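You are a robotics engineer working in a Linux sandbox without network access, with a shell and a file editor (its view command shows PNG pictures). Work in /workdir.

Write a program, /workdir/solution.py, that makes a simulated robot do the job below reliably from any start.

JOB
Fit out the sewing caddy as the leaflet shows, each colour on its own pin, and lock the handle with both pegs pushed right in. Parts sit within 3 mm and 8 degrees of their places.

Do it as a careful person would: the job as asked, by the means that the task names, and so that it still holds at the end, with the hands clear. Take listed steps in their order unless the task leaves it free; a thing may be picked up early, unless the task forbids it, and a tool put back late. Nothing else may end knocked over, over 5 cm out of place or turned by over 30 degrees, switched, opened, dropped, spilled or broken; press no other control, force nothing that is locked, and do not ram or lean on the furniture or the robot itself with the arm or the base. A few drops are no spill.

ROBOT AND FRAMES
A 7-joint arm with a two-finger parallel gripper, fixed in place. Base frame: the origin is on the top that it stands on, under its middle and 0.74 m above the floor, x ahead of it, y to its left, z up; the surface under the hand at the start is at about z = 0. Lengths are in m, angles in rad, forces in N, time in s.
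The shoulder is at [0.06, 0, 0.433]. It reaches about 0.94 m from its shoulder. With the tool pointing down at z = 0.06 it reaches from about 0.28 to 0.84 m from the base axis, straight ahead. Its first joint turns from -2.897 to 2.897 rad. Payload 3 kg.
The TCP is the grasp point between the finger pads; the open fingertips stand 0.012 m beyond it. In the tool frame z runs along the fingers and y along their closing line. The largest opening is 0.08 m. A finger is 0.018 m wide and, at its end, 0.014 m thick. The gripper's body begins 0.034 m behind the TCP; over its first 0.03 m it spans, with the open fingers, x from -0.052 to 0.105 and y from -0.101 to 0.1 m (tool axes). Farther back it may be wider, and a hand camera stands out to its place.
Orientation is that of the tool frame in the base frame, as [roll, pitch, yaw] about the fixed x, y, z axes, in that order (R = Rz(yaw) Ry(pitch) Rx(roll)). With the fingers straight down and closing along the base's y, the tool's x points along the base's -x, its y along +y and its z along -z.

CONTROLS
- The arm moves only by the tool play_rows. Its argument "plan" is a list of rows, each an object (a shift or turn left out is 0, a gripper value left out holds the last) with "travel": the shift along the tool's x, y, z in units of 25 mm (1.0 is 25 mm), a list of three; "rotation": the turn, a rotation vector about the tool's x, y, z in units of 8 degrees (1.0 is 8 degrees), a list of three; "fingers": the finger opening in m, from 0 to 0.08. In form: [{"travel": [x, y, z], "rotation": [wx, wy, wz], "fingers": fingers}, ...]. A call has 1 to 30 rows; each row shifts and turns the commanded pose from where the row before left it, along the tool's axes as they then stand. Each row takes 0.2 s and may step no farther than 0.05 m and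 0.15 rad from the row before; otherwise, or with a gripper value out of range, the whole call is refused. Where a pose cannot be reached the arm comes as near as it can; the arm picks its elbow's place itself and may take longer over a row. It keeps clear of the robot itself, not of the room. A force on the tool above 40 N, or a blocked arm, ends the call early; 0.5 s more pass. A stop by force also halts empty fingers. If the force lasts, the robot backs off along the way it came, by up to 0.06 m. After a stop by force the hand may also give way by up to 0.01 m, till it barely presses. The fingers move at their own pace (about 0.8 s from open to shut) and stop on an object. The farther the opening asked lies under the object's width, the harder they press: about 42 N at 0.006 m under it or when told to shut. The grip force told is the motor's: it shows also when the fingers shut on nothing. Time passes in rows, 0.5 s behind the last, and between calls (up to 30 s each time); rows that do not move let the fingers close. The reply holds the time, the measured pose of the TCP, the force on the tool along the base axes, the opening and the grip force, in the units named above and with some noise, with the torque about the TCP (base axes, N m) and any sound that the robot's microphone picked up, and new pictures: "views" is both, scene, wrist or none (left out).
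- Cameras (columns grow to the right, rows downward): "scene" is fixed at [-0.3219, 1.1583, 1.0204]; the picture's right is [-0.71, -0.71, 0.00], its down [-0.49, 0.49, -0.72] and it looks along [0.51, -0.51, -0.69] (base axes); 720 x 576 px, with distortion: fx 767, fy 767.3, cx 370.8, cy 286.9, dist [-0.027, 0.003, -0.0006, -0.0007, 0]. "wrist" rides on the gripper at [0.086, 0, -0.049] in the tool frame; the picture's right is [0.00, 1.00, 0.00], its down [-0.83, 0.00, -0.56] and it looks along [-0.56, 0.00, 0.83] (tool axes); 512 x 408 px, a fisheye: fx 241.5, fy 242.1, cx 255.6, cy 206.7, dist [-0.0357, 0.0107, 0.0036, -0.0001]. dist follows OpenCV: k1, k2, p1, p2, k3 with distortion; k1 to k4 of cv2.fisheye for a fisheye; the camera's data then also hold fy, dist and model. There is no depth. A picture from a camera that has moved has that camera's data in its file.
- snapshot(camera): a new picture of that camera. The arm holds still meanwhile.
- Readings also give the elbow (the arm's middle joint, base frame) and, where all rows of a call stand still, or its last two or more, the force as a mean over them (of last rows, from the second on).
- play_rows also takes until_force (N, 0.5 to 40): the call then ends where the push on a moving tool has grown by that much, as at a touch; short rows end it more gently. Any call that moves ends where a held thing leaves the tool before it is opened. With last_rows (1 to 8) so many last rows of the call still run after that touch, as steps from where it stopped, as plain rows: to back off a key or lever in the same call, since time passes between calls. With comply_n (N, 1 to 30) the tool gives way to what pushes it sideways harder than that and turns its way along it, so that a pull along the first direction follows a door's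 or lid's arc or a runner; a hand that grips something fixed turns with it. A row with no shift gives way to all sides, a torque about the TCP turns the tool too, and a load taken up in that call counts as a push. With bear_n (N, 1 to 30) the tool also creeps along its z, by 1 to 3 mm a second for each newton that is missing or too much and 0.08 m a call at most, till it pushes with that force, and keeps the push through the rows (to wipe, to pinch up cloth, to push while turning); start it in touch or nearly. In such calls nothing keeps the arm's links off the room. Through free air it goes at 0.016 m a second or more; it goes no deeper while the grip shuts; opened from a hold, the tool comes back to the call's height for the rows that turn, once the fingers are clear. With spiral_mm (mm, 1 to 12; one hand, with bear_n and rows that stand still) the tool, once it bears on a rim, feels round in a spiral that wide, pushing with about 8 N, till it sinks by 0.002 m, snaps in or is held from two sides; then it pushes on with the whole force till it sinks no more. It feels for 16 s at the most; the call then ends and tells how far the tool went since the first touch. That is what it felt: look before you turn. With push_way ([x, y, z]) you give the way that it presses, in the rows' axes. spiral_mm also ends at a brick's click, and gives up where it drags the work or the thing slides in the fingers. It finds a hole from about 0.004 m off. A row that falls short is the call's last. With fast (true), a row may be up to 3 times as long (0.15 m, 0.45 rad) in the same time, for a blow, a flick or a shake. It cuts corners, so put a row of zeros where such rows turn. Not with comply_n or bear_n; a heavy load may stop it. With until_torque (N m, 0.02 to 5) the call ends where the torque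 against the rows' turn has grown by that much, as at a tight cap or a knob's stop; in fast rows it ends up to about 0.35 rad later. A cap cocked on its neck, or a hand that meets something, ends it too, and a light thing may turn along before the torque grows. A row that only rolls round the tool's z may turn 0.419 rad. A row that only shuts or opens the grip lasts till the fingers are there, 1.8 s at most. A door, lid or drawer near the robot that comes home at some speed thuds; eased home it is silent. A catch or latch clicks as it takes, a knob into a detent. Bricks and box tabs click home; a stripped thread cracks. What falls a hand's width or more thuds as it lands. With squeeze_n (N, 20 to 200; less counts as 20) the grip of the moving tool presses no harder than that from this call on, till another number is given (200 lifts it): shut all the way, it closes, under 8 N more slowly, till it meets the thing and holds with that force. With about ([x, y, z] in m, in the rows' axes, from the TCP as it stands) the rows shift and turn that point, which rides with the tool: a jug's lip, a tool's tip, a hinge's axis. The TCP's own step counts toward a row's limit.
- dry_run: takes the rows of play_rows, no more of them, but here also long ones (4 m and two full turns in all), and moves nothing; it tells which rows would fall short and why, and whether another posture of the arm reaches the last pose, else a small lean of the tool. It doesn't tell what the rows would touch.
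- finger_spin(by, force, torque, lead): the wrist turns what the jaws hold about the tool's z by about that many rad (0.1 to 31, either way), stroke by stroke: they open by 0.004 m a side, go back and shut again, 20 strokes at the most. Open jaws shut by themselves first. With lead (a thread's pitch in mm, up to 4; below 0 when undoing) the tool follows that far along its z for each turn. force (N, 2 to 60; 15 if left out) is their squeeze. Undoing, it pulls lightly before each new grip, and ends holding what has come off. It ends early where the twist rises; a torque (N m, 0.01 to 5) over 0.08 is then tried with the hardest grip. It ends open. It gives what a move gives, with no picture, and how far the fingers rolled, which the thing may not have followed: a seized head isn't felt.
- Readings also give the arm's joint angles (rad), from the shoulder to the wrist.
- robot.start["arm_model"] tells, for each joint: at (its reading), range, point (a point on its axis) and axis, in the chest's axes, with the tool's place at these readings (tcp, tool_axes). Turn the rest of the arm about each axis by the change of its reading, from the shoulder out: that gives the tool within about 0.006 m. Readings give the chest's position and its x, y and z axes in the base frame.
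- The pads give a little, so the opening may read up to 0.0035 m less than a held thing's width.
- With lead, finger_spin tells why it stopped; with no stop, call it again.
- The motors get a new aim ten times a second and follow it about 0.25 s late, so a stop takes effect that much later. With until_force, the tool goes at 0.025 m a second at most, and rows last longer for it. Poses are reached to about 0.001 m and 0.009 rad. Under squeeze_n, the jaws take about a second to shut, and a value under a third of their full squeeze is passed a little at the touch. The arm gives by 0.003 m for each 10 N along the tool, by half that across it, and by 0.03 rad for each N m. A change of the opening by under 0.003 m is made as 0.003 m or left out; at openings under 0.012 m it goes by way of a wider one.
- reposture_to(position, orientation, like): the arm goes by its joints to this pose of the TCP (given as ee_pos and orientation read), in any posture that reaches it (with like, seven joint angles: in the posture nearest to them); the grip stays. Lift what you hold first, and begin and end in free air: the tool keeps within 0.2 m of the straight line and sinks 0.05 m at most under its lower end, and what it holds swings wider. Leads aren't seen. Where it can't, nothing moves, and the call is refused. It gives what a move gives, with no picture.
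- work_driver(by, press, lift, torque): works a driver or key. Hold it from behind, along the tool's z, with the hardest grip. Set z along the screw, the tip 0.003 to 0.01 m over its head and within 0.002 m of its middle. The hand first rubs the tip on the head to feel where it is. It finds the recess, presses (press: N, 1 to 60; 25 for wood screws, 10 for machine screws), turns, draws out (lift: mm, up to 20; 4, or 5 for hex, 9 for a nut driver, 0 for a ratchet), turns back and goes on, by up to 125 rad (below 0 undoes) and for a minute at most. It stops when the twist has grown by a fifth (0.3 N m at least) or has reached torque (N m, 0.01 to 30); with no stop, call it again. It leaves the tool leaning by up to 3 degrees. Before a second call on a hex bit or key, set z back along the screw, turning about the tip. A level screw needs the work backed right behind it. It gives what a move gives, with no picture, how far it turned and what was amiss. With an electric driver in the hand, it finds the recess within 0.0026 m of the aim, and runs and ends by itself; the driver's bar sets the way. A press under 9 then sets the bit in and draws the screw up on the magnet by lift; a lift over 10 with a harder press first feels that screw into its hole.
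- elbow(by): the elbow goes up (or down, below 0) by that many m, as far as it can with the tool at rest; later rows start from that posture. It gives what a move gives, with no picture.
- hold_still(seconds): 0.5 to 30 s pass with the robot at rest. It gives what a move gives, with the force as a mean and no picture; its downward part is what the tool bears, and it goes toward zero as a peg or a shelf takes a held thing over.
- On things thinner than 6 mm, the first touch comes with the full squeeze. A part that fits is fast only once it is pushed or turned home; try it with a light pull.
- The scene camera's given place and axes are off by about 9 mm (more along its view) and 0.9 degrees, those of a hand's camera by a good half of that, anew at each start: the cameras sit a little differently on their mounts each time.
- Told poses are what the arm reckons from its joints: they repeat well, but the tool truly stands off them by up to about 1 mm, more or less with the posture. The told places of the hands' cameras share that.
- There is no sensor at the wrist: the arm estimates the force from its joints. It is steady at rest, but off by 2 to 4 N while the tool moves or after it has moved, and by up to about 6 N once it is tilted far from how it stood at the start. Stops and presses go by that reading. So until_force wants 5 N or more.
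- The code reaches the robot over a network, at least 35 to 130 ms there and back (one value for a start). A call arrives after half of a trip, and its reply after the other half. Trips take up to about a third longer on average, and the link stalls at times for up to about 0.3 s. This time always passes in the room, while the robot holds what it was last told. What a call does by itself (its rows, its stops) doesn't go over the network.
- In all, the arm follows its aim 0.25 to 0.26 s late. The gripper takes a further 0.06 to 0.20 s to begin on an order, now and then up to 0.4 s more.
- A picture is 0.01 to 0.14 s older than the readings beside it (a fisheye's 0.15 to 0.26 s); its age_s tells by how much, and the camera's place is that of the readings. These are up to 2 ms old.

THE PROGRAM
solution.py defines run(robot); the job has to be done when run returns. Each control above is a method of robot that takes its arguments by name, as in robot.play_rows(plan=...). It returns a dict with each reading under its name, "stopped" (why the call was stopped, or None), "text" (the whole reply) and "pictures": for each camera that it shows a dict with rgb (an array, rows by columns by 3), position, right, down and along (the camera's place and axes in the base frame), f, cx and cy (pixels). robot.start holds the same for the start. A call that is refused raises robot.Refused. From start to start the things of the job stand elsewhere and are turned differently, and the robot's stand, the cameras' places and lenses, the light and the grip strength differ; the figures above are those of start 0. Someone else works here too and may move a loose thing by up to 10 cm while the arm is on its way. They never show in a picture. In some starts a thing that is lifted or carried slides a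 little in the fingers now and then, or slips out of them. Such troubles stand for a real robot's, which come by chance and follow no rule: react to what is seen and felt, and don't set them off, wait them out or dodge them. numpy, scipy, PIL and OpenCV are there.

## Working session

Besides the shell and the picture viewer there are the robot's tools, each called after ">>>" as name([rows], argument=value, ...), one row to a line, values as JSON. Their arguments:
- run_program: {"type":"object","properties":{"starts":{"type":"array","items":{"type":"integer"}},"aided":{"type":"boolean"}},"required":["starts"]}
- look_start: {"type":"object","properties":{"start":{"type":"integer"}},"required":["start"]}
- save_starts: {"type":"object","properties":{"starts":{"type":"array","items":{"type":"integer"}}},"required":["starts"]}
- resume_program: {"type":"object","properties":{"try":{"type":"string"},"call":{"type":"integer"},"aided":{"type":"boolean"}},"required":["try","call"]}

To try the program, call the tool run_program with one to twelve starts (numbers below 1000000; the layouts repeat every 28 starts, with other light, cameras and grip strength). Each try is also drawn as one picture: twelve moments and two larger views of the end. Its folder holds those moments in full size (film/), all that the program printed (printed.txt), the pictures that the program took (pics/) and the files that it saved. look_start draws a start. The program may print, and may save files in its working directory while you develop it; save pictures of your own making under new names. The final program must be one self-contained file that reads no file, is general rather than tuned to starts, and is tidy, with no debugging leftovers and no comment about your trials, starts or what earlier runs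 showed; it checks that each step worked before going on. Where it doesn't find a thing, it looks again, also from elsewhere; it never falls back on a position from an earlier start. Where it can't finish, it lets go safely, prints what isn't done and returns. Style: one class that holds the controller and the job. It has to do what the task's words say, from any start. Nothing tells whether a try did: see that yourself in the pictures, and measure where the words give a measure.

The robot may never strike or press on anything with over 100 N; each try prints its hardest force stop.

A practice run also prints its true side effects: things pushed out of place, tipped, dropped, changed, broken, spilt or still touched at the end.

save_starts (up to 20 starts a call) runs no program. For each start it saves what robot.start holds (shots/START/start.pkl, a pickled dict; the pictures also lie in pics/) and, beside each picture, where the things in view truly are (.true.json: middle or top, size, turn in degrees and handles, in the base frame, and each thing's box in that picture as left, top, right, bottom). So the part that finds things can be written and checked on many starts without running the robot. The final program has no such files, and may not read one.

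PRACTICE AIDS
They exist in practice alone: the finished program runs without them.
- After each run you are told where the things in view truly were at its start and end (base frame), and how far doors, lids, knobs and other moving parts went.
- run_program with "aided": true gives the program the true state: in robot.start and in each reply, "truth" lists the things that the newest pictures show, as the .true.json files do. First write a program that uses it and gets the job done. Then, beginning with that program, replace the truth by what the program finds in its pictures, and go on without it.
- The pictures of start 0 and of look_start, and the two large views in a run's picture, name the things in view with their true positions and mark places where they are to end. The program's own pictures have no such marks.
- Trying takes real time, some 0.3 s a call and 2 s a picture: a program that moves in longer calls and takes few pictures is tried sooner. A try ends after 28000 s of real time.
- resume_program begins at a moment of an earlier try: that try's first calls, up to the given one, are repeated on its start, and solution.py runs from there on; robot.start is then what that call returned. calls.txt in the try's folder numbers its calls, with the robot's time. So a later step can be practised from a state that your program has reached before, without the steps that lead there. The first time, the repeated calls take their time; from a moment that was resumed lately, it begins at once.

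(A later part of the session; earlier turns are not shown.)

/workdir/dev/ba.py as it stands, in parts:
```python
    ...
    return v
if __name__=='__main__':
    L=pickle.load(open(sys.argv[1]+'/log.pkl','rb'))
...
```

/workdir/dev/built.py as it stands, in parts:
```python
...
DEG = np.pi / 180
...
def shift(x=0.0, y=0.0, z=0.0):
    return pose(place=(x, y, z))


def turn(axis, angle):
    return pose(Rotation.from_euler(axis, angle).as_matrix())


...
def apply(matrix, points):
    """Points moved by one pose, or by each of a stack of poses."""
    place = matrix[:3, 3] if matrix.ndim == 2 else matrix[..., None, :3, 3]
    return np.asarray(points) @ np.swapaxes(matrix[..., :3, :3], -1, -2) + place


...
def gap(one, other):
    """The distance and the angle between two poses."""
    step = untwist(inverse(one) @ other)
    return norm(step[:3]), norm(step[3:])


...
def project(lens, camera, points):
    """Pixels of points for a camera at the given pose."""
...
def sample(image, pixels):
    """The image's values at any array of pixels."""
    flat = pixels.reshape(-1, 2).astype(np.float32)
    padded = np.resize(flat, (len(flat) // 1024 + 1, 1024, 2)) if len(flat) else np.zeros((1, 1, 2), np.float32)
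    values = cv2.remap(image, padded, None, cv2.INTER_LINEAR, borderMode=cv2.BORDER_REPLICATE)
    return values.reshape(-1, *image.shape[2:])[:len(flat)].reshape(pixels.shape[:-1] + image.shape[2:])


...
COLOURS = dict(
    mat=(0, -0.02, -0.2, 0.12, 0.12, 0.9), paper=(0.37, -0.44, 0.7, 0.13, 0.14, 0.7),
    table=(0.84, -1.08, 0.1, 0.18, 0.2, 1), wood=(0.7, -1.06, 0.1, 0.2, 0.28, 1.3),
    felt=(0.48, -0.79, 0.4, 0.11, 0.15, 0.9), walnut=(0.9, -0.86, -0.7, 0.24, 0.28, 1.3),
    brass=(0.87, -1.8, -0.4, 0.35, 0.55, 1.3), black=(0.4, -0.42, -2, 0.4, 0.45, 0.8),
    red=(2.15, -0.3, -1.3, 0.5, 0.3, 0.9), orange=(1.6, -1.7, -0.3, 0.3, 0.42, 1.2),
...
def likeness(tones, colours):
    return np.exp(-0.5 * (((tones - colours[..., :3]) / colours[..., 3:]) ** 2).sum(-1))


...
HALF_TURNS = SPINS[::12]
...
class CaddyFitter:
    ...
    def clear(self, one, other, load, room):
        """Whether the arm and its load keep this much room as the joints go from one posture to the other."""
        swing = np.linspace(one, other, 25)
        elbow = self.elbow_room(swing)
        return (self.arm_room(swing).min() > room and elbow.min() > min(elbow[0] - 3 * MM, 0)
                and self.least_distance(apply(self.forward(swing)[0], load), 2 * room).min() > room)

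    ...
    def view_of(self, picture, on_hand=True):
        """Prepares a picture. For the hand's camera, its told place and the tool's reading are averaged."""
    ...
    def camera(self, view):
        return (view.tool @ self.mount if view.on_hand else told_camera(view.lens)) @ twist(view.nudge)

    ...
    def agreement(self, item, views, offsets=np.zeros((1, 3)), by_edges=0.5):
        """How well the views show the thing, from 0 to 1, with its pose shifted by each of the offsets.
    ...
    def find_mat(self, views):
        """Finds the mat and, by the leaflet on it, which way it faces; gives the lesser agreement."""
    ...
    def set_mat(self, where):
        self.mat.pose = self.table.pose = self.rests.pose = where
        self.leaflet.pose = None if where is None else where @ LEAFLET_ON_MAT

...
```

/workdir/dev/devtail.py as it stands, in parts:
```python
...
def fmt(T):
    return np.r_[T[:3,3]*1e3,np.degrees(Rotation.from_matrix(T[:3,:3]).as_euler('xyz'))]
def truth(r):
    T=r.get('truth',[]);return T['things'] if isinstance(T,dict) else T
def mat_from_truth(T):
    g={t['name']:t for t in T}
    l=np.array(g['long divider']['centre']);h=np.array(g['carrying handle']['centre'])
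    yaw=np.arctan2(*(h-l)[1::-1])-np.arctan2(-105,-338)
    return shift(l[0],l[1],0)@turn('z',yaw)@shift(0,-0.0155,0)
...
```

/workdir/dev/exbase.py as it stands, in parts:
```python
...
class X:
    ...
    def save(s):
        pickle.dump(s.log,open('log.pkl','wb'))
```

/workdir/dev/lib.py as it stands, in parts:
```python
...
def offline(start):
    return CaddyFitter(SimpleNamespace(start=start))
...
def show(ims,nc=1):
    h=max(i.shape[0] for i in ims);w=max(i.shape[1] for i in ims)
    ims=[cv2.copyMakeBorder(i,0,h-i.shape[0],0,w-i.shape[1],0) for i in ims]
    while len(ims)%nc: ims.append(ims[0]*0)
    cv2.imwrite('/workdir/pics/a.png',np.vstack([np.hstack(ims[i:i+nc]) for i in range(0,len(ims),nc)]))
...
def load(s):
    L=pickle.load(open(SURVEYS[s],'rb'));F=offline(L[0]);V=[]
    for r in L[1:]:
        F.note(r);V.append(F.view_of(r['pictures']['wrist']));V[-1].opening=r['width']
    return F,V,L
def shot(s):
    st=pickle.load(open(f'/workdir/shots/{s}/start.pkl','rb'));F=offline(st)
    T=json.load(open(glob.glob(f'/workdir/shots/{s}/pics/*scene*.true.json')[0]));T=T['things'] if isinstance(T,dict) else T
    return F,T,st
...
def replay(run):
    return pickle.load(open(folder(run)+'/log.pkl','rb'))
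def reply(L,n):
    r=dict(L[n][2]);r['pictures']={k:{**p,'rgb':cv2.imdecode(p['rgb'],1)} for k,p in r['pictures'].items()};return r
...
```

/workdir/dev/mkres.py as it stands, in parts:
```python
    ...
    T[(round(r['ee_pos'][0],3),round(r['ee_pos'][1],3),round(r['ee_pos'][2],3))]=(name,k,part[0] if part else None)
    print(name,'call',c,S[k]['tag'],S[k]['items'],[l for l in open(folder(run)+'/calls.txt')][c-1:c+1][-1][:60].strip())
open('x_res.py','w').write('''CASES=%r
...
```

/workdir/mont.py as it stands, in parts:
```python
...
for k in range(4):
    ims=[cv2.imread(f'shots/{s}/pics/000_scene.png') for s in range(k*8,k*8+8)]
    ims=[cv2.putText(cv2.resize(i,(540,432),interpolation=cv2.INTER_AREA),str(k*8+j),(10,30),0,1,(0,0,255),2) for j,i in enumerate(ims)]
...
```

>>> run_program(starts=[298,299,300,301,302,303,304,305], aided=true)

```text
start 298: the program ran to its end; ended at 1558 s after 618 calls; force stops 0; side effects: none; picture: runs/041_start298/film.png
truly, at the start (base frame, m): sewing caddy middle [0.542, -0.188, 0.038], turned -81.0 degrees; long divider middle [0.5, -0.383, 0.027], turned 180.0 degrees; cross divider middle [0.775, -0.323, 0.027], turned -90.0 degrees; cross divider middle [0.715, -0.323, 0.027], turned -90.0 degrees; red cotton reel middle [0.225, -0.313, 0.035], turned 180.0 degrees; orange cotton reel middle [0.277, -0.119, 0.035], turned -51.0 degrees; yellow cotton reel middle [0.21, -0.401, 0.035], turned -119.0 degrees; green cotton reel middle [0.329, -0.271, 0.035], turned -26.0 degrees; blue cotton reel middle [0.225, -0.238, 0.035], turned 180.0 degrees; purple cotton reel middle [0.287, -0.201, 0.035], turned -78.0 degrees; wound bobbin middle [0.143, -0.225, 0.015], turned 98.0 degrees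; pincushion middle [0.185, -0.163, 0.038], turned 180.0 degrees; needle case middle [0.16, -0.378, 0.046], turned 180.0 degrees; steel thimble middle [0.159, -0.331, 0.021], turned -165.0 degrees; carrying handle middle [0.838, -0.278, 0.072], turned -90.0 degrees; locking peg middle [0.721, -0.164, 0.026], turned 0.0 degrees
truly, at the end (base frame, m): sewing caddy middle [0.542, -0.188, 0.038], turned -81.0 degrees; long divider middle [0.542, -0.188, 0.043], turned 99.0 degrees; cross divider middle [0.536, -0.146, 0.041], turned -171.0 degrees; cross divider middle [0.548, -0.229, 0.045], turned 9.0 degrees; red cotton reel middle [0.569, -0.08, 0.047], turned -81.0 degrees; orange cotton reel middle [0.574, -0.118, 0.048], turned -102.0 degrees; yellow cotton reel middle [0.582, -0.162, 0.05], turned 40.0 degrees; green cotton reel middle [0.587, -0.199, 0.052], turned -76.0 degrees; blue cotton reel middle [0.594, -0.244, 0.053], turned 158.0 degrees; purple cotton reel middle [0.6, -0.282, 0.055], turned -115.0 degrees; wound bobbin middle [0.513, -0.275, 0.066], turned 61.0 degrees; pincushion middle [0.489, -0.113, 0.05], turned 99.0 degrees; needle case middle [0.498, -0.175, 0.061], turned -67.0 degrees; steel thimble middle [0.503, -0.214, 0.063], turned -142.0 degrees; carrying handle middle [0.541, -0.186, 0.084], turned 99.0 degrees; locking peg middle [0.564, -0.333, 0.047], turned -81.0 degrees
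Trying again: the cross divider slipped out of the fingers.
Trying again: the cross divider slipped out of the fingers.
The caddy is fitted out and its handle locked.

start 299: the program ran to its end; ended at 2160 s after 813 calls; force stops 0; side effects: none; picture: runs/041_start299/film.png
truly, at the start (base frame, m): sewing caddy middle [0.299, 0.512, 0.042], turned 82.0 degrees; long divider middle [0.433, 0.5, 0.027], turned -90.0 degrees; cross divider middle [0.373, 0.775, 0.027], turned 0.0 degrees; cross divider middle [0.373, 0.715, 0.027], turned 0.0 degrees; red cotton reel middle [0.359, 0.252, 0.035], turned -133.0 degrees; orange cotton reel middle [0.24, 0.316, 0.035], turned -106.0 degrees; yellow cotton reel middle [0.412, 0.241, 0.035], turned -161.0 degrees; green cotton reel middle [0.372, 0.31, 0.035], turned -84.0 degrees; blue cotton reel middle [0.288, 0.225, 0.035], turned -90.0 degrees; purple cotton reel middle [0.448, 0.343, 0.035], turned 6.0 degrees; wound bobbin middle [0.267, 0.149, 0.015], turned 114.0 degrees; pincushion middle [0.213, 0.185, 0.038], turned -90.0 degrees; needle case middle [0.341, 0.179, 0.046], turned -97.0 degrees; steel thimble middle [0.362, 0.117, 0.01], turned -180.0 degrees; carrying handle middle [0.328, 0.838, 0.072], turned 0.0 degrees; locking peg middle [0.159, 0.733, 0.013], turned -172.0 degrees
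truly, at the end (base frame, m): sewing caddy middle [0.298, 0.51, 0.042], turned 83.0 degrees; long divider middle [0.298, 0.511, 0.047], turned -97.0 degrees; cross divider middle [0.292, 0.469, 0.047], turned -7.0 degrees; cross divider middle [0.304, 0.552, 0.047], turned -7.0 degrees; red cotton reel middle [0.242, 0.415, 0.055], turned 9.0 degrees; orange cotton reel middle [0.247, 0.453, 0.055], turned 22.0 degrees; yellow cotton reel middle [0.253, 0.497, 0.055], turned -109.0 degrees; green cotton reel middle [0.257, 0.535, 0.055], turned 148.0 degrees; blue cotton reel middle [0.264, 0.58, 0.055], turned 173.0 degrees; purple cotton reel middle [0.269, 0.618, 0.055], turned 59.0 degrees; wound bobbin middle [0.35, 0.588, 0.066], turned -59.0 degrees; pincushion middle [0.329, 0.424, 0.058], turned -127.0 degrees; needle case middle [0.337, 0.487, 0.066], turned 105.0 degrees; steel thimble middle [0.342, 0.525, 0.067], turned -74.0 degrees; carrying handle middle [0.298, 0.51, 0.088], turned -97.0 degrees; locking peg middle [0.317, 0.657, 0.044], turned 83.0 degrees
Trying again: the pincushion is not where it had been.
Trying again: the arm cannot take up that posture.
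Trying again: there is no clear way for the arm.
Trying again: there is no clear way for the arm.
Trying again: there is no clear way for the arm.
Trying again: the arm cannot take up that posture.
The caddy is fitted out and its handle locked.

start 300: the program ran to its end; ended at 2283 s after 834 calls; force stops 0; side effects: none; picture: runs/041_start300/film.png
truly, at the start (base frame, m): sewing caddy middle [0.5, -0.228, 0.042], turned 180.0 degrees; long divider middle [0.5, -0.383, 0.027], turned 180.0 degrees; cross divider middle [0.775, -0.323, 0.027], turned -90.0 degrees; cross divider middle [0.715, -0.323, 0.027], turned -90.0 degrees; red cotton reel middle [0.157, -0.324, 0.035], turned -24.0 degrees; orange cotton reel middle [0.39, -0.007, 0.026], turned -22.0 degrees; yellow cotton reel middle [0.225, -0.388, 0.035], turned 180.0 degrees; green cotton reel middle [0.355, -0.074, 0.026], turned -161.0 degrees; blue cotton reel middle [0.185, -0.221, 0.035], turned 75.0 degrees; purple cotton reel middle [0.264, -0.225, 0.035], turned 135.0 degrees; wound bobbin middle [0.148, -0.271, 0.015], turned 66.0 degrees; pincushion middle [0.185, -0.163, 0.038], turned 180.0 degrees; needle case middle [0.16, -0.378, 0.046], turned 180.0 degrees; steel thimble middle [0.071, -0.224, 0.01], turned 74.0 degrees; carrying handle middle [0.838, -0.278, 0.072], turned -90.0 degrees; locking peg middle [0.775, -0.064, 0.009], turned 179.0 degrees
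truly, at the end (base frame, m): sewing caddy middle [0.498, -0.228, 0.042], turned -180.0 degrees; long divider middle [0.498, -0.229, 0.047], turned -180.0 degrees; cross divider middle [0.54, -0.229, 0.047], turned 90.0 degrees; cross divider middle [0.456, -0.228, 0.047], turned -90.0 degrees; red cotton reel middle [0.6, -0.271, 0.055], turned 42.0 degrees; orange cotton reel middle [0.562, -0.271, 0.055], turned -21.0 degrees; yellow cotton reel middle [0.517, -0.271, 0.055], turned 180.0 degrees; green cotton reel middle [0.478, -0.271, 0.055], turned 34.0 degrees; blue cotton reel middle [0.434, -0.271, 0.055], turned 135.0 degrees; purple cotton reel middle [0.396, -0.271, 0.055], turned 15.0 degrees; wound bobbin middle [0.415, -0.187, 0.065], turned 36.0 degrees; pincushion middle [0.58, -0.185, 0.058], turned -89.0 degrees; needle case middle [0.516, -0.186, 0.066], turned 74.0 degrees; steel thimble middle [0.477, -0.187, 0.067], turned -102.0 degrees; carrying handle middle [0.497, -0.228, 0.088], turned 0.0 degrees; locking peg middle [0.645, -0.228, 0.045], turned 0.0 degrees
Trying again: the red reel slipped out of the fingers.
Trying again: the thimble slipped out of the fingers.
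Trying again: the thimble slipped out of the fingers.
Trying again: the handle slipped out of the fingers.
Trying again: there is no clear way for the arm.
Trying again: there is no clear way for the arm.
Trying again: there is no clear way for the arm.
Trying again: the peg did not come between the fingers.
The caddy is fitted out and its handle locked.

start 301: the program ran to its end; ended at 147 s after 82 calls; force stops 0; side effects: none; picture: runs/041_start301/film.png
truly, at the start (base frame, m): sewing caddy middle [0.51, -0.23, 0.042], turned -180.0 degrees; long divider middle [0.51, -0.385, 0.027], turned -180.0 degrees; cross divider middle [0.785, -0.324, 0.027], turned -90.0 degrees; cross divider middle [0.725, -0.324, 0.027], turned -90.0 degrees; red cotton reel middle [0.18, -0.231, 0.035], turned -109.0 degrees; orange cotton reel middle [0.322, -0.207, 0.035], turned -36.0 degrees; yellow cotton reel middle [0.244, -0.336, 0.035], turned -124.0 degrees; green cotton reel middle [0.363, 0.011, 0.026], turned 73.0 degrees; blue cotton reel middle [0.235, -0.24, 0.035], turned -180.0 degrees; purple cotton reel middle [0.302, -0.338, 0.035], turned 165.0 degrees; wound bobbin middle [0.162, -0.291, 0.015], turned -150.0 degrees; pincushion middle [0.195, -0.165, 0.038], turned -180.0 degrees; needle case middle [0.17, -0.38, 0.046], turned -180.0 degrees; steel thimble middle [0.178, -0.334, 0.021], turned -87.0 degrees; carrying handle middle [0.848, -0.279, 0.072], turned -90.0 degrees; locking peg middle [0.752, -0.2, 0.018], turned -145.0 degrees
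truly, at the end (base frame, m): sewing caddy middle [0.51, -0.23, 0.042], turned -180.0 degrees; long divider middle [0.51, -0.385, 0.027], turned -180.0 degrees; cross divider middle [0.785, -0.324, 0.027], turned -90.0 degrees; cross divider middle [0.725, -0.324, 0.027], turned -90.0 degrees; red cotton reel middle [0.18, -0.231, 0.035], turned -109.0 degrees; orange cotton reel middle [0.322, -0.207, 0.035], turned -36.0 degrees; yellow cotton reel middle [0.244, -0.336, 0.035], turned -124.0 degrees; green cotton reel middle [0.363, 0.011, 0.026], turned 73.0 degrees; blue cotton reel middle [0.235, -0.24, 0.035], turned -180.0 degrees; purple cotton reel middle [0.302, -0.338, 0.035], turned 165.0 degrees; wound bobbin middle [0.162, -0.291, 0.015], turned -150.0 degrees; pincushion middle [0.195, -0.165, 0.038], turned -180.0 degrees; needle case middle [0.17, -0.38, 0.046], turned -180.0 degrees; steel thimble middle [0.178, -0.334, 0.021], turned -87.0 degrees; carrying handle middle [0.848, -0.279, 0.072], turned -90.0 degrees; locking peg middle [0.752, -0.2, 0.018], turned -145.0 degrees
Trying again: the mat is not to be seen.
Trying again: the mat is not to be seen.
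Trying again: the mat is not to be seen.
Trying again: the mat is not to be seen.
Trying again: the mat is not to be seen.
Trying again: the mat is not to be seen.
Trying again: the mat is not to be seen.
Trying again: the mat is not to be seen.
Trying again: the mat is not to be seen.
Giving up: no attempt is left.
Not fitted: long divider, cross divider, cross divider, red reel, orange reel, yellow reel, green reel, blue reel, purple reel, pincushion, thimble, needle case, bobbin, handle, peg, peg.

start 302: the program ran to its end; ended at 1486 s after 582 calls; force stops 0; side effects: none; picture: runs/041_start302/film.png
truly, at the start (base frame, m): sewing caddy middle [0.5, -0.228, 0.042], turned 180.0 degrees; long divider middle [0.5, -0.383, 0.027], turned 180.0 degrees; cross divider middle [0.775, -0.323, 0.027], turned -90.0 degrees; cross divider middle [0.715, -0.323, 0.027], turned -90.0 degrees; red cotton reel middle [0.225, -0.313, 0.035], turned -180.0 degrees; orange cotton reel middle [0.283, -0.113, 0.035], turned 148.0 degrees; yellow cotton reel middle [0.216, -0.365, 0.035], turned 146.0 degrees; green cotton reel middle [0.351, -0.039, 0.026], turned 27.0 degrees; blue cotton reel middle [0.225, -0.238, 0.035], turned -180.0 degrees; purple cotton reel middle [0.271, -0.381, 0.035], turned -9.0 degrees; wound bobbin middle [0.16, -0.243, 0.015], turned -180.0 degrees; pincushion middle [0.185, -0.163, 0.038], turned 180.0 degrees; needle case middle [0.143, -0.33, 0.046], turned 130.0 degrees; steel thimble middle [0.173, -0.281, 0.021], turned -74.0 degrees; carrying handle middle [0.838, -0.278, 0.072], turned -90.0 degrees; locking peg middle [0.741, -0.085, 0.009], turned -65.0 degrees
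truly, at the end (base frame, m): sewing caddy middle [0.501, -0.228, 0.042], turned -180.0 degrees; long divider middle [0.501, -0.228, 0.047], turned 180.0 degrees; cross divider middle [0.543, -0.229, 0.047], turned 90.0 degrees; cross divider middle [0.459, -0.228, 0.047], turned -90.0 degrees; red cotton reel middle [0.603, -0.271, 0.055], turned -180.0 degrees; orange cotton reel middle [0.564, -0.271, 0.055], turned -160.0 degrees; yellow cotton reel middle [0.52, -0.272, 0.055], turned -109.0 degrees; green cotton reel middle [0.482, -0.271, 0.055], turned 57.0 degrees; blue cotton reel middle [0.437, -0.271, 0.055], turned 28.0 degrees; purple cotton reel middle [0.399, -0.271, 0.055], turned 141.0 degrees; wound bobbin middle [0.418, -0.186, 0.066], turned 120.0 degrees; pincushion middle [0.583, -0.186, 0.058], turned -75.0 degrees; needle case middle [0.518, -0.186, 0.066], turned -19.0 degrees; steel thimble middle [0.481, -0.186, 0.067], turned -164.0 degrees; carrying handle middle [0.5, -0.228, 0.088], turned 0.0 degrees; locking peg middle [0.648, -0.228, 0.045], turned 0.0 degrees
The caddy is fitted out and its handle locked.

start 303: the program ran to its end; ended at 1780 s after 662 calls; force stops 0; side effects: none; picture: runs/041_start303/film.png
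truly, at the start (base frame, m): sewing caddy middle [0.5, -0.228, 0.042], turned 180.0 degrees; long divider middle [0.5, -0.383, 0.027], turned 180.0 degrees; cross divider middle [0.775, -0.323, 0.027], turned -90.0 degrees; cross divider middle [0.715, -0.323, 0.027], turned -90.0 degrees; red cotton reel middle [0.225, -0.313, 0.035], turned 180.0 degrees; orange cotton reel middle [0.29, -0.238, 0.035], turned 180.0 degrees; yellow cotton reel middle [0.24, -0.374, 0.035], turned -104.0 degrees; green cotton reel middle [0.315, -0.302, 0.035], turned -34.0 degrees; blue cotton reel middle [0.239, -0.235, 0.035], turned -38.0 degrees; purple cotton reel middle [0.312, -0.374, 0.035], turned 95.0 degrees; wound bobbin middle [0.16, -0.243, 0.015], turned 180.0 degrees; pincushion middle [0.185, -0.163, 0.038], turned 180.0 degrees; needle case middle [0.179, -0.348, 0.046], turned -70.0 degrees; steel thimble middle [0.095, -0.306, 0.012], turned -64.0 degrees; carrying handle middle [0.838, -0.278, 0.072], turned -90.0 degrees; locking peg middle [0.738, -0.185, 0.022], turned -107.0 degrees
truly, at the end (base frame, m): sewing caddy middle [0.495, -0.228, 0.042], turned -180.0 degrees; long divider middle [0.495, -0.228, 0.047], turned -180.0 degrees; cross divider middle [0.537, -0.229, 0.047], turned 90.0 degrees; cross divider middle [0.453, -0.228, 0.047], turned -90.0 degrees; red cotton reel middle [0.598, -0.271, 0.055], turned -60.0 degrees; orange cotton reel middle [0.56, -0.27, 0.055], turned -105.0 degrees; yellow cotton reel middle [0.514, -0.271, 0.055], turned -88.0 degrees; green cotton reel middle [0.476, -0.272, 0.055], turned 101.0 degrees; blue cotton reel middle [0.431, -0.271, 0.055], turned 156.0 degrees; purple cotton reel middle [0.394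, -0.272, 0.055], turned -70.0 degrees; wound bobbin middle [0.412, -0.187, 0.065], turned -134.0 degrees; pincushion middle [0.578, -0.187, 0.058], turned -75.0 degrees; needle case middle [0.513, -0.186, 0.066], turned 170.0 degrees; steel thimble middle [0.474, -0.187, 0.067], turned -50.0 degrees; carrying handle middle [0.495, -0.228, 0.088], turned 0.0 degrees; locking peg middle [0.643, -0.227, 0.045], turned 1.0 degrees
Trying again: the arm was held up.
Trying again: the thimble did not come between the fingers.
The caddy is fitted out and its handle locked.

start 304: the program ran to its end; ended at 1672 s after 584 calls; force stops 0; side effects: none; picture: runs/041_start304/film.png
truly, at the start (base frame, m): sewing caddy middle [0.246, 0.438, 0.038], turned -8.0 degrees; long divider middle [0.433, 0.5, 0.027], turned -90.0 degrees; cross divider middle [0.373, 0.775, 0.027], turned 0.0 degrees; cross divider middle [0.373, 0.715, 0.027], turned 0.0 degrees; red cotton reel middle [0.384, 0.235, 0.035], turned 69.0 degrees; orange cotton reel middle [0.302, 0.285, 0.035], turned -174.0 degrees; yellow cotton reel middle [0.441, 0.205, 0.035], turned 51.0 degrees; green cotton reel middle [0.363, 0.29, 0.035], turned -90.0 degrees; blue cotton reel middle [0.26, 0.1, 0.014], turned -3.0 degrees; purple cotton reel middle [0.429, 0.292, 0.035], turned 22.0 degrees; wound bobbin middle [0.289, 0.183, 0.015], turned -9.0 degrees; pincushion middle [0.213, 0.185, 0.038], turned -90.0 degrees; needle case middle [0.428, 0.16, 0.046], turned -90.0 degrees; steel thimble middle [0.374, 0.16, 0.021], turned -41.0 degrees; carrying handle middle [0.328, 0.838, 0.072], turned 0.0 degrees; locking peg middle [0.159, 0.729, 0.013], turned 177.0 degrees
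truly, at the end (base frame, m): sewing caddy middle [0.246, 0.439, 0.038], turned -8.0 degrees; long divider middle [0.245, 0.439, 0.043], turned -8.0 degrees; cross divider middle [0.203, 0.444, 0.041], turned -98.0 degrees; cross divider middle [0.287, 0.433, 0.045], turned -98.0 degrees; red cotton reel middle [0.149, 0.495, 0.047], turned -14.0 degrees; orange cotton reel middle [0.188, 0.49, 0.048], turned -108.0 degrees; yellow cotton reel middle [0.232, 0.484, 0.05], turned 161.0 degrees; green cotton reel middle [0.269, 0.479, 0.052], turned 159.0 degrees; blue cotton reel middle [0.314, 0.473, 0.053], turned -150.0 degrees; purple cotton reel middle [0.352, 0.468, 0.055], turned -104.0 degrees; wound bobbin middle [0.321, 0.386, 0.065], turned 73.0 degrees; pincushion middle [0.158, 0.409, 0.05], turned -8.0 degrees; needle case middle [0.221, 0.4, 0.061], turned -127.0 degrees; steel thimble middle [0.26, 0.394, 0.063], turned 161.0 degrees; carrying handle middle [0.425, 0.533, 0.036], turned -85.0 degrees; locking peg middle [0.159, 0.728, 0.013], turned 177.0 degrees
Trying again: the purple reel is not where it had been.
Trying again: the handle is not where it had been.
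Trying again: there is no way to grasp the handle.
Trying again: there is no way to grasp the handle.
Trying again: there is no way to grasp the handle.
Trying again: there is no way to grasp the handle.
Trying again: there is no way to grasp the handle.
Trying again: there is no way to grasp the handle.
Trying again: there is no way to grasp the handle.
Trying again: there is no way to grasp the handle.
Giving up: no attempt is left.
Not fitted: handle, peg, peg.

start 305: the program ran to its end; ended at 1684 s after 644 calls; force stops 0; side effects: none; picture: runs/041_start305/film.png
truly, at the start (base frame, m): sewing caddy middle [0.523, -0.207, 0.042], turned -84.0 degrees; long divider middle [0.5, -0.383, 0.027], turned 180.0 degrees; cross divider middle [0.775, -0.323, 0.027], turned -90.0 degrees; cross divider middle [0.715, -0.323, 0.027], turned -90.0 degrees; red cotton reel middle [0.241, -0.292, 0.035], turned -156.0 degrees; orange cotton reel middle [0.368, -0.293, 0.035], turned -145.0 degrees; yellow cotton reel middle [0.245, -0.391, 0.035], turned -101.0 degrees; green cotton reel middle [0.388, -0.05, 0.026], turned -88.0 degrees; blue cotton reel middle [0.254, -0.24, 0.035], turned -86.0 degrees; purple cotton reel middle [0.29, -0.388, 0.035], turned 180.0 degrees; wound bobbin middle [0.144, -0.271, 0.015], turned 95.0 degrees; pincushion middle [0.185, -0.163, 0.038], turned 180.0 degrees; needle case middle [0.094, -0.359, 0.011], turned 91.0 degrees; steel thimble middle [0.16, -0.308, 0.021], turned 180.0 degrees; carrying handle middle [0.838, -0.278, 0.072], turned -90.0 degrees; locking peg middle [0.721, -0.164, 0.026], turned 0.0 degrees
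truly, at the end (base frame, m): sewing caddy middle [0.523, -0.206, 0.042], turned -84.0 degrees; long divider middle [0.523, -0.207, 0.047], turned -84.0 degrees; cross divider middle [0.519, -0.165, 0.047], turned -174.0 degrees; cross divider middle [0.528, -0.248, 0.047], turned 6.0 degrees; red cotton reel middle [0.555, -0.101, 0.055], turned -167.0 degrees; orange cotton reel middle [0.559, -0.139, 0.055], turned 56.0 degrees; yellow cotton reel middle [0.564, -0.184, 0.055], turned -170.0 degrees; green cotton reel middle [0.568, -0.222, 0.055], turned -157.0 degrees; blue cotton reel middle [0.573, -0.266, 0.055], turned 55.0 degrees; purple cotton reel middle [0.576, -0.303, 0.055], turned -126.0 degrees; wound bobbin middle [0.49, -0.293, 0.065], turned -125.0 degrees; pincushion middle [0.474, -0.128, 0.058], turned -69.0 degrees; needle case middle [0.48, -0.193, 0.066], turned 8.0 degrees; steel thimble middle [0.484, -0.231, 0.067], turned -8.0 degrees; carrying handle middle [0.523, -0.206, 0.088], turned -84.0 degrees; locking peg middle [0.538, -0.353, 0.045], turned -84.0 degrees
Trying again: the yellow reel slipped out of the fingers.
Trying again: the purple reel slipped out of the fingers.
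Trying again: the purple reel did not come between the fingers.
The caddy is fitted out and its handle locked.
```

```bash
cd /workdir
cd runs; cut -c1-170 041_start301/trace.txt | head -20; ls -la 041_start*/log.pkl; grep -n -A28 "== handle" 041_start304/trace.txt | cut -c1-170 | head -60
```

```text
    FAIL the mat is not to be seen
  recover #9 t16
    FAIL the mat is not to be seen
  recover #18 t32
    FAIL the mat is not to be seen
  recover #27 t48
    FAIL the mat is not to be seen
  recover #36 t64
    FAIL the mat is not to be seen
  recover #45 t80
    FAIL the mat is not to be seen
  recover #54 t96
    FAIL the mat is not to be seen
  recover #63 t112
    FAIL the mat is not to be seen
  recover #72 t128
    FAIL the mat is not to be seen
  recover #81 t144
END #82 t147 cpu 53 rss 174
-rw-r--r-- 1 agent agent 39319943 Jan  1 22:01 041_start298/log.pkl
-rw-r--r-- 1 agent agent 58541043 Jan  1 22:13 041_start299/log.pkl
-rw-r--r-- 1 agent agent 64495694 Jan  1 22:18 041_start300/log.pkl
-rw-r--r-- 1 agent agent 18437592 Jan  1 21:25 041_start301/log.pkl
-rw-r--r-- 1 agent agent 43325311 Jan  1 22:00 041_start302/log.pkl
-rw-r--r-- 1 agent agent 44231445 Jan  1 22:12 041_start303/log.pkl
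-rw-r--r-- 1 agent agent 48678773 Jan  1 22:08 041_start304/log.pkl
-rw-r--r-- 1 agent agent 42049707 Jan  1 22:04 041_start305/log.pkl
278:== handle #462 t1163 s177
279-  plan handle cpu 0 cost 0.0 hold [ 70.   0. 118. 180.   0.   0.] pick cost 0.0 tilt 0 errand 0.0
280-  take handle #462 t1163 s178
281-    track handle  0.00 err[42.7 16.3 35.7] tilt 0/90 dyaw -5.3 s179
282-    LOSE handle is not where it had been #466 t1178 s180
283-  recover #466 t1178
284:== handle #466 t1178 s181
285-  search handle #466 t1178 s182
286-    found s183 cpu 29
287-      handle 0.54 err[111.2  11.7  -1.3] tilt 91/90 dyaw 1.0
288-  plan handle cpu 0 None
289-  make_way handle #479 t1202 s184
290-  plan handle cpu 0 None
291-  plan handle cpu 0 None
292-    FAIL there is no way to grasp the handle
293-  recover #479 t1202
294:== handle #479 t1202 s185
295-  search handle #479 t1202 s186
296-    found s187 cpu 1
297-      handle 0.48 err[111.8   9.5  -2.8] tilt 91/90 dyaw 0.5
298-  plan handle cpu 0 None
299-  make_way handle #494 t1266 s188
300-  plan handle cpu 0 None
301-  plan handle cpu 0 None
302-    FAIL there is no way to grasp the handle
303-  recover #494 t1266
304:== handle #494 t1266 s189
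305-  search handle #494 t1266 s190
306-    found s191 cpu 1
307-      handle 0.45 err[111.9   5.3  -2.7] tilt 90/90 dyaw 0.4
308-  plan handle cpu 0 None
309-  make_way handle #509 t1329 s192
310-  plan handle cpu 0 None
311-  plan handle cpu 0 None
312-    FAIL there is no way to grasp the handle
313-  recover #509 t1329
314:== handle #509 t1329 s193
315-  search handle #509 t1329 s194
316-    found s195 cpu 1
317-      handle 0.44 err[112.2  -0.4  -1.3] tilt 92/90 dyaw 0.2
318-  plan handle cpu 0 None
319-  make_way handle #524 t1386 s196
320-  plan handle cpu 0 None
321-  plan handle cpu 0 None
322-    FAIL there is no way to grasp the handle
323-  recover #524 t1386
324:== handle #524 t1386 s197
325-  search handle #524 t1386 s198
326-    found s199 cpu 1
327-      handle 0.44 err[112.5  -5.9   5.4] tilt 95/90 dyaw -0.3
328-  plan handle cpu 0 None
329-  make_way handle #538 t1453 s200
330-  plan handle cpu 0 None
331-  plan handle cpu 0 None
332-    FAIL there is no way to grasp the handle
333-  recover #538 t1453
334:== handle #538 t1453 s201
335-  search handle #538 t1453 s202
336-    found s203 cpu 2
337-      handle 0.44 err[111.    1.3   9.3] tilt 96/90 dyaw -0.5
```

View /workdir/runs/041_start301/film.png

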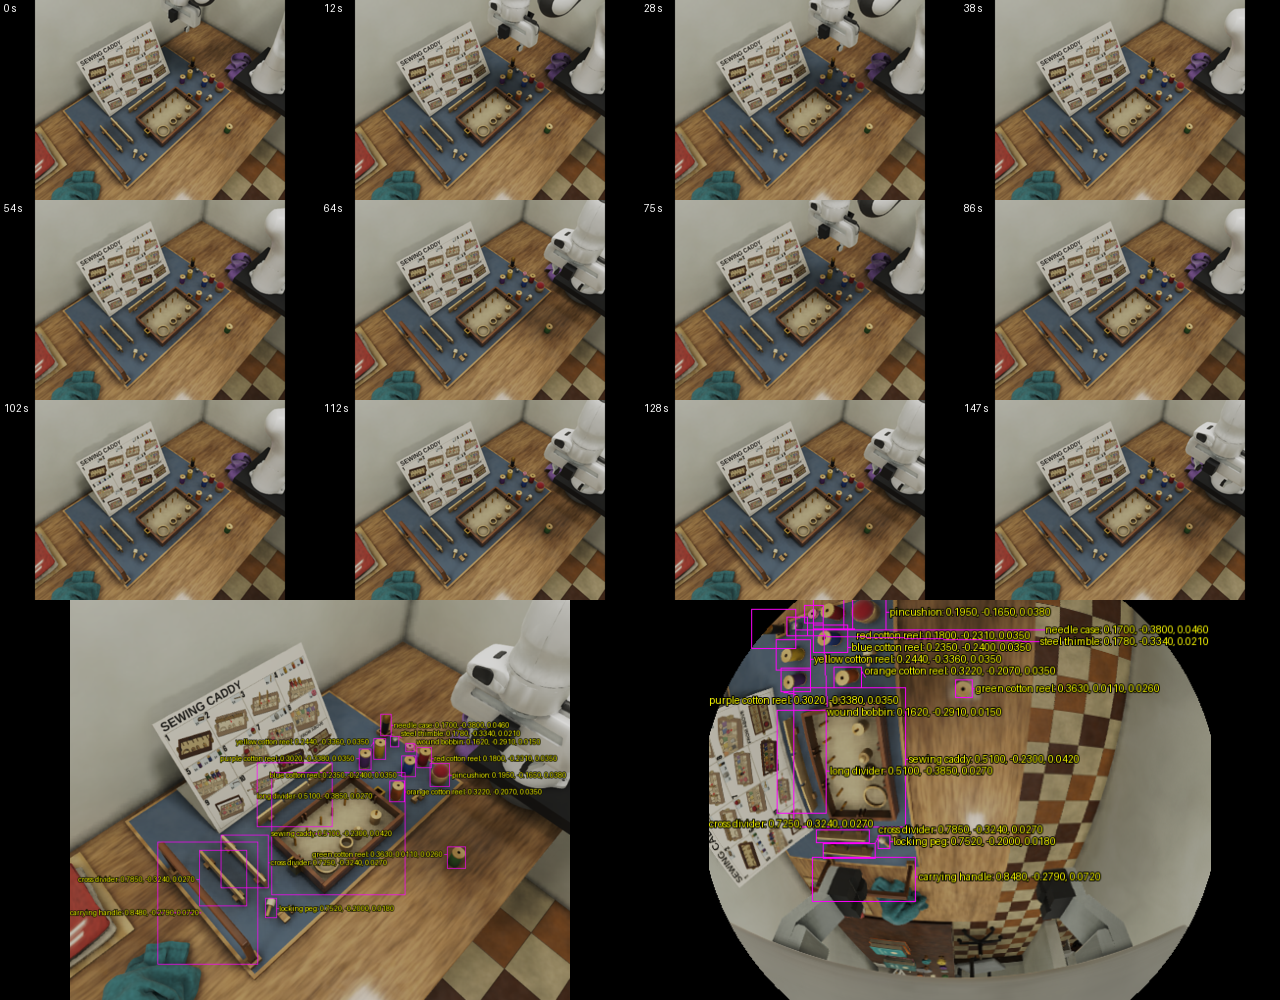

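```bash
cd /workdir/dev; cat > t110.py <<'E'
from lib import *
L,S=replay('041_301');F=offline(reply(L,0));v=F.view_of(reply(L,0)['pictures']['scene'],False)
print('tint',F.tints,'score',F.find_mat([v]),fmt(F.mat.pose),[F.agreement(i,[v],by_edges=0)[0] for i in (F.mat,F.leaflet)])
M=mat_from_truth(truth(L[0][2]));print('true',fmt(M));F.set_mat(M);print([F.agreement(i,[v],by_edges=0)[0] for i in (F.mat,F.leaflet)])
cam=F.camera(v)
for nm,P in (('mat',apply(M,[(x,y,.009) for x in (-.3,-.2,.2,.3) for y in (-.23,-.1,.1,.2)])),('paper',apply(F.leaflet.pose,[(x,0,z) for x in (-.2,0,.2) for z in (.01,.15,.28)])),('table',apply(M,[(x,-.35,0) for x in (-.2,0,.2)]))):
    print(nm,COLOURS[nm]);print(sample(v.tones,project(v.lens,cam,P)).T)
show([np.dstack([(255*likeness(v.tones,np.array(COLOURS[c]))).astype(np.uint8) for c in ('mat','paper','table')]),v.lens['rgb'][:,:,::-1].copy()],2)
E
OMP_NUM_THREADS=1 python t110.py
```

```text
tint {False: array([-0.11,  0.09, -1.41], dtype=float32)} score 0.09578195589615136 [ 518. -368.    0.    0.    0.  180.] [np.float64(0.38608041850128666), np.float64(0.09578195589615136)]
true [ 509.96 -369.5     0.      0.      0.   -179.85]
[np.float64(0.3823135187999869), np.float64(0.09665282210439959)]
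mat (0, -0.02, -0.2, 0.12, 0.12, 0.9)
[[-0.07 -0.   -0.04 -0.01 -0.05  0.04  0.7   0.41 -0.03  0.02  0.69  0.73  0.    1.44  0.03  0.01]
 [ 0.05  0.01  0.02  0.01  0.04 -0.01 -0.62 -0.62  0.02  0.02 -0.67 -0.86  0.03 -1.51 -0.05 -0.1 ]
 [ 0.27 -0.08  0.1   0.07  0.25 -0.21  1.1   0.53  0.2   0.18  1.1   0.83 -0.05  0.95 -0.66 -1.06]]
paper (0.37, -0.44, 0.7, 0.13, 0.14, 0.7)
[[ 0.69  0.92  0.48  0.79  0.85  0.38  0.02  0.78  0.51]
 [-0.63 -0.73 -0.52 -0.67 -0.74 -0.45 -0.04 -1.11 -0.61]
 [ 1.11  1.26  0.93  1.16  1.27  0.53 -0.55 -1.47  0.95]]
table (0.84, -1.08, 0.1, 0.18, 0.2, 1)
[[ 1.28  1.36  1.32]
 [-1.18 -1.24 -1.31]
 [ 0.74  0.73  0.64]]
```

View /workdir/pics/a.png

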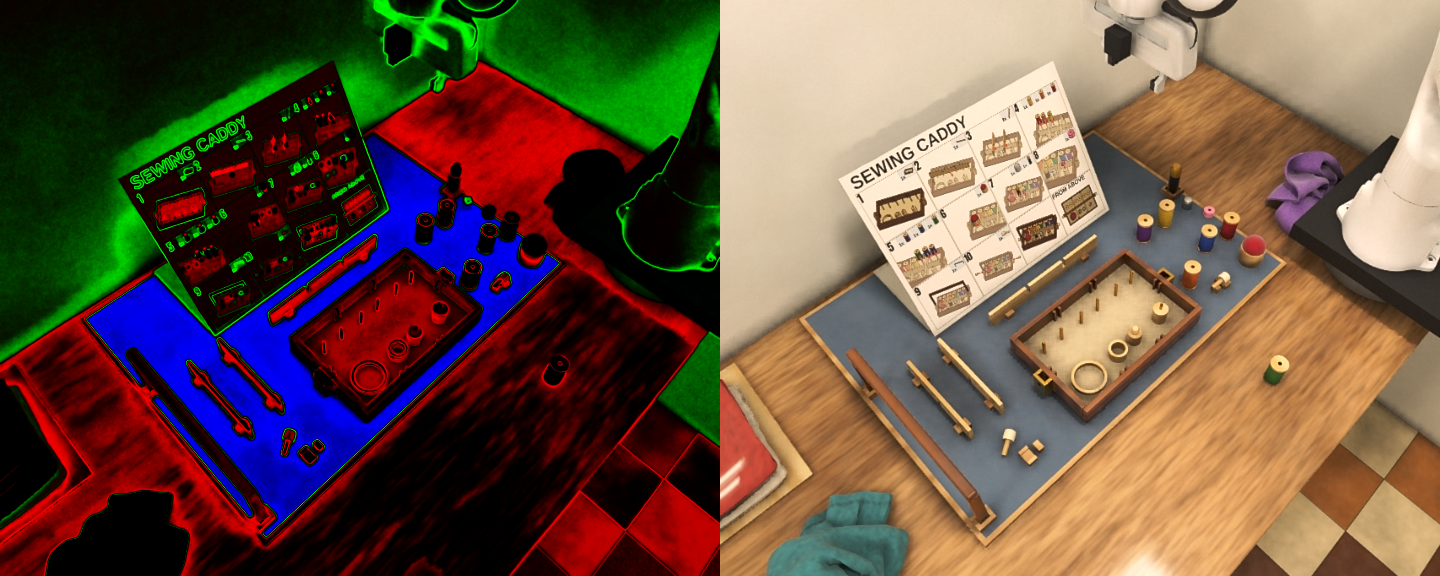

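```bash
cd /workdir/dev; ls ../shots | sort -n | tr '\n' ' '; ls ../runs | wc -l; ls ../runs/041_start301/pics | head -5
```

```text
0 1 2 3 4 5 6 7 8 9 10 11 12 13 14 15 16 17 18 19 20 21 22 23 24 25 26 27 28 29 30 31 100 101 102 103 104 105 106 107 108 109 110 111 112 113 114 115 116 117 118 119 230 280 282 287 289 95
000_scene.json
000_scene.png
000_wrist.json
000_wrist.png
004_scene.json
```

>>> save_starts(starts=[306,307,308,309,310,311,312,313,314,315,316,317,318,319,320,321,322,323,324,301])

```text
shots/306: start.pkl, pics/000_scene.true.json, pics/000_wrist.true.json
shots/307: start.pkl, pics/000_scene.true.json, pics/000_wrist.true.json
shots/308: start.pkl, pics/000_scene.true.json, pics/000_wrist.true.json
shots/309: start.pkl, pics/000_scene.true.json, pics/000_wrist.true.json
shots/310: start.pkl, pics/000_scene.true.json, pics/000_wrist.true.json
shots/311: start.pkl, pics/000_scene.true.json, pics/000_wrist.true.json
shots/312: start.pkl, pics/000_scene.true.json, pics/000_wrist.true.json
shots/313: start.pkl, pics/000_scene.true.json, pics/000_wrist.true.json
shots/314: start.pkl, pics/000_scene.true.json, pics/000_wrist.true.json
shots/315: start.pkl, pics/000_scene.true.json, pics/000_wrist.true.json
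shots/316: start.pkl, pics/000_scene.true.json, pics/000_wrist.true.json
shots/317: start.pkl, pics/000_scene.true.json, pics/000_wrist.true.json
shots/318: start.pkl, pics/000_scene.true.json, pics/000_wrist.true.json
shots/319: start.pkl, pics/000_scene.true.json, pics/000_wrist.true.json
shots/320: start.pkl, pics/000_scene.true.json, pics/000_wrist.true.json
shots/321: start.pkl, pics/000_scene.true.json, pics/000_wrist.true.json
shots/322: start.pkl, pics/000_scene.true.json, pics/000_wrist.true.json
shots/323: start.pkl, pics/000_scene.true.json, pics/000_wrist.true.json
shots/324: start.pkl, pics/000_scene.true.json, pics/000_wrist.true.json
shots/301: start.pkl, pics/000_scene.true.json, pics/000_wrist.true.json
```

```bash
cd /workdir/dev; cat ../runs/041_start301/pics/000_scene.json; cat > t111.py <<'E'
from lib import *
def scenes():
    out={}
    for f in sorted(glob.glob('/workdir/runs/*/pics/000_scene.png'))+sorted(glob.glob('/workdir/shots/*/pics/000_scene.png')):
        n=int(f.split('/')[3].split('start')[-1])
        if '/runs/' in f and open(f.replace('pics/000_scene.png','calls.txt')).read().count('resum'):continue
        out[n]=f
    return out
if __name__=='__main__':
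    print(len(scenes()),sorted(scenes()))
E
python t111.py; head -5 ../runs/040_start230/calls.txt; python - <<'E'
import pickle
s=pickle.load(open('/workdir/shots/301/start.pkl','rb'));print({k:v for k,v in s['pictures']['scene'].items() if k!='rgb'})
E
```

```text
{"position": [0.8949, 0.116, 0.8779], "right": [-0.7196, 0.6944, 0.0], "down": [0.5672, 0.5877, -0.577], "along": [-0.4007, -0.4152, -0.8168], "f": 605.0, "cx": 370.8, "cy": 286.9, "fy": 605.3, "dist": [-0.027, 0.003, -0.0006, -0.0007, 0], "model": "radial", "age_s": 0.08}1 5.2 s reposture_to
2 7.1 s play_rows
3 8.1 s play_rows
4 12.2 s reposture_to
5 13.4 s play_rows
{'position': array([0.8949, 0.116 , 0.8779]), 'right': array([-0.7196,  0.6944,  0.    ]), 'down': array([ 0.5672,  0.5877, -0.577 ]), 'along': array([-0.4007, -0.4152, -0.8168]), 'f': 605.0, 'cx': 370.8, 'cy': 286.9, 'fy': 605.3, 'dist': array([-0.027 ,  0.003 , -0.0006, -0.0007,  0.    ]), 'model': 'radial', 'age_s': 0.08}Traceback (most recent call last):
  File "/workdir/dev/t111.py", line 10, in <module>
    print(len(scenes()),sorted(scenes()))
              ~~~~~~^^
  File "/workdir/dev/t111.py", line 6, in scenes
    if '/runs/' in f and open(f.replace('pics/000_scene.png','calls.txt')).read().count('resum'):continue
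                         ~~~~^^^^^^^^^^^^^^^^^^^^^^^^^^^^^^^^^^^^^^^^^^^^^
FileNotFoundError: [Errno 2] No such file or directory: '/workdir/runs/002_start1/calls.txt'
```

```bash
cd /workdir/dev; cat > t111.py <<'E'
from lib import *
def scenes():
    out={}
    for f in sorted(glob.glob('/workdir/runs/*/pics/000_scene.png'))+sorted(glob.glob('/workdir/shots/*/pics/000_scene.png')):
        out.setdefault(int(f.split('/')[3].split('start')[-1]),f)
    return out
def picture(f):
    p={k:np.array(v) if isinstance(v,list) else v for k,v in json.load(open(f[:-3]+'json')).items()};p['rgb']=cv2.imread(f)[:,:,::-1];return p
if __name__=='__main__':
    F,_,_=shot(0);F.tool=shift(0,0,1.5);R=[]
    cands=[COLOURS['paper'],(0.45,-0.5,0.8,0.25,0.22,0.7),(0.45,-0.48,0.9,0.25,0.18,0.6),(0.45,-0.48,0.9,0.3,0.2,0.5)]
    for n,f in sorted(scenes().items()):
        F.tints.clear();v=F.view_of(picture(f),False);COLOURS['paper']=cands[0];F.find_mat([v]);M=F.mat.pose
        yaw=-90 if n%28 in (0,3,4,7,9,11,12,13,16,19,24) else 180
        if gap(M,turn('z',yaw*DEG))[1]>1:M=M@HALF_TURNS[1]
        row=[n,F.agreement(F.mat,[v],by_edges=0)[0]]
        for c in cands:
            COLOURS['paper']=c
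            for h in HALF_TURNS:F.set_mat(M@h);row.append(F.agreement(F.leaflet,[v],by_edges=0)[0])
        F.set_mat(M);P=apply(F.leaflet.pose,[(x,0,z) for x in np.linspace(-.2,.2,30) for z in np.linspace(.01,.28,30)]);t=sample(v.tones,project(v.lens,F.camera(v),P));t=t[t[:,2]>np.median(t[:,2])]
        R.append(row+list(np.median(t,0))+[np.median(sample(v.light,project(v.lens,F.camera(v),P))[:,0])])
    R=np.array(R);np.save('/tmp/r111.npy',R);print(len(R));print(R[np.argsort(R[:,2])[:12]]);print(R[np.argsort(R[:,1])[:3]])
    for k in range(len(cands)):a,b=R[:,2+2*k],R[:,3+2*k];print(cands[k],'right min %.2f med %.2f wrong max %.2f med %.2f least ratio %.2f'%(a.min(),np.median(a),b.max(),np.median(b),(a/(b+1e-9)).min()))
    print(np.percentile(R[:,-4:],[0,5,50,95,100],axis=0))
E
OMP_NUM_THREADS=1 timeout 560 python t111.py
```

```text
Traceback (most recent call last):
  File "/workdir/dev/t111.py", line 13, in <module>
    F.tints.clear();v=F.view_of(picture(f),False);COLOURS['paper']=cands[0];F.find_mat([v]);M=F.mat.pose
                                ~~~~~~~^^^
  File "/workdir/dev/t111.py", line 8, in picture
    p={k:np.array(v) if isinstance(v,list) else v for k,v in json.load(open(f[:-3]+'json')).items()};p['rgb']=cv2.imread(f)[:,:,::-1];return p
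                                                                       ~~~~^^^^^^^^^^^^^^^
FileNotFoundError: [Errno 2] No such file or directory: '/workdir/runs/002_start1/pics/000_scene.json'
```

```bash
cd /workdir/dev; sed -i "s/        out.setdefault(int/        if os.path.exists(f[:-3]+'json'):out.setdefault(int/" t111.py; OMP_NUM_THREADS=1 timeout 570 python t111.py
```

```text
84
[[301.     0.39   0.1    0.01   0.32   0.05   0.26   0.02   0.29   0.02   0.78  -0.7    1.25   0.87]
 [ 22.     0.39   0.19   0.01   0.32   0.05   0.24   0.02   0.27   0.02   0.18  -0.26   0.87   0.56]
 [ 20.     0.49   0.19   0.04   0.54   0.09   0.49   0.05   0.51   0.06   0.57  -0.58   0.97   0.87]
 [ 27.     0.41   0.21   0.     0.55   0.12   0.53   0.06   0.55   0.08   0.58  -0.46   1.     0.7 ]
 [315.     0.38   0.25   0.     0.36   0.01   0.28   0.     0.32   0.     0.23  -0.3    0.81   0.63]
 [287.     0.49   0.28   0.     0.54   0.07   0.52   0.03   0.52   0.04   0.52  -0.47   1.19   0.73]
 [  5.     0.44   0.31   0.03   0.42   0.2    0.38   0.11   0.42   0.13   0.25  -0.33   1.01   0.59]
 [289.     0.4    0.34   0.02   0.44   0.12   0.37   0.06   0.41   0.06   0.31  -0.3    0.92   0.61]
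 [ 21.     0.44   0.34   0.01   0.44   0.1    0.4    0.05   0.44   0.06   0.26  -0.34   1.09   0.6 ]
 [309.     0.41   0.35   0.07   0.45   0.1    0.38   0.07   0.42   0.06   0.3   -0.31   0.97   0.67]
 [  3.     0.43   0.35   0.03   0.45   0.19   0.39   0.11   0.42   0.13   0.29  -0.33   0.99   0.52]
 [ 11.     0.41   0.36   0.01   0.44   0.04   0.39   0.01   0.41   0.01   0.31  -0.32   1.03   0.57]]
[[109.     0.3    0.38   0.31   0.46   0.32   0.39   0.27   0.41   0.27   0.27  -0.37   0.8    0.64]
 [303.     0.31   0.49   0.06   0.54   0.08   0.51   0.06   0.53   0.06   0.33  -0.39   1.08   0.57]
 [ 26.     0.32   0.44   0.1    0.65   0.15   0.61   0.12   0.61   0.13   0.46  -0.48   0.97   0.56]]
(0.37, -0.44, 0.7, 0.13, 0.14, 0.7) right min 0.10 med 0.45 wrong max 0.41 med 0.02 least ratio 0.93
(0.45, -0.5, 0.8, 0.25, 0.22, 0.7) right min 0.32 med 0.53 wrong max 0.41 med 0.12 least ratio 1.14
(0.45, -0.48, 0.9, 0.25, 0.18, 0.6) right min 0.24 med 0.49 wrong max 0.35 med 0.06 least ratio 1.14
(0.45, -0.48, 0.9, 0.3, 0.2, 0.5) right min 0.27 med 0.50 wrong max 0.34 med 0.07 least ratio 1.25
[[ 0.18 -0.7   0.78  0.42]
 [ 0.26 -0.46  0.86  0.49]
 [ 0.34 -0.38  1.03  0.58]
 [ 0.48 -0.32  1.21  0.7 ]
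 [ 0.78 -0.26  1.26  0.87]]
```

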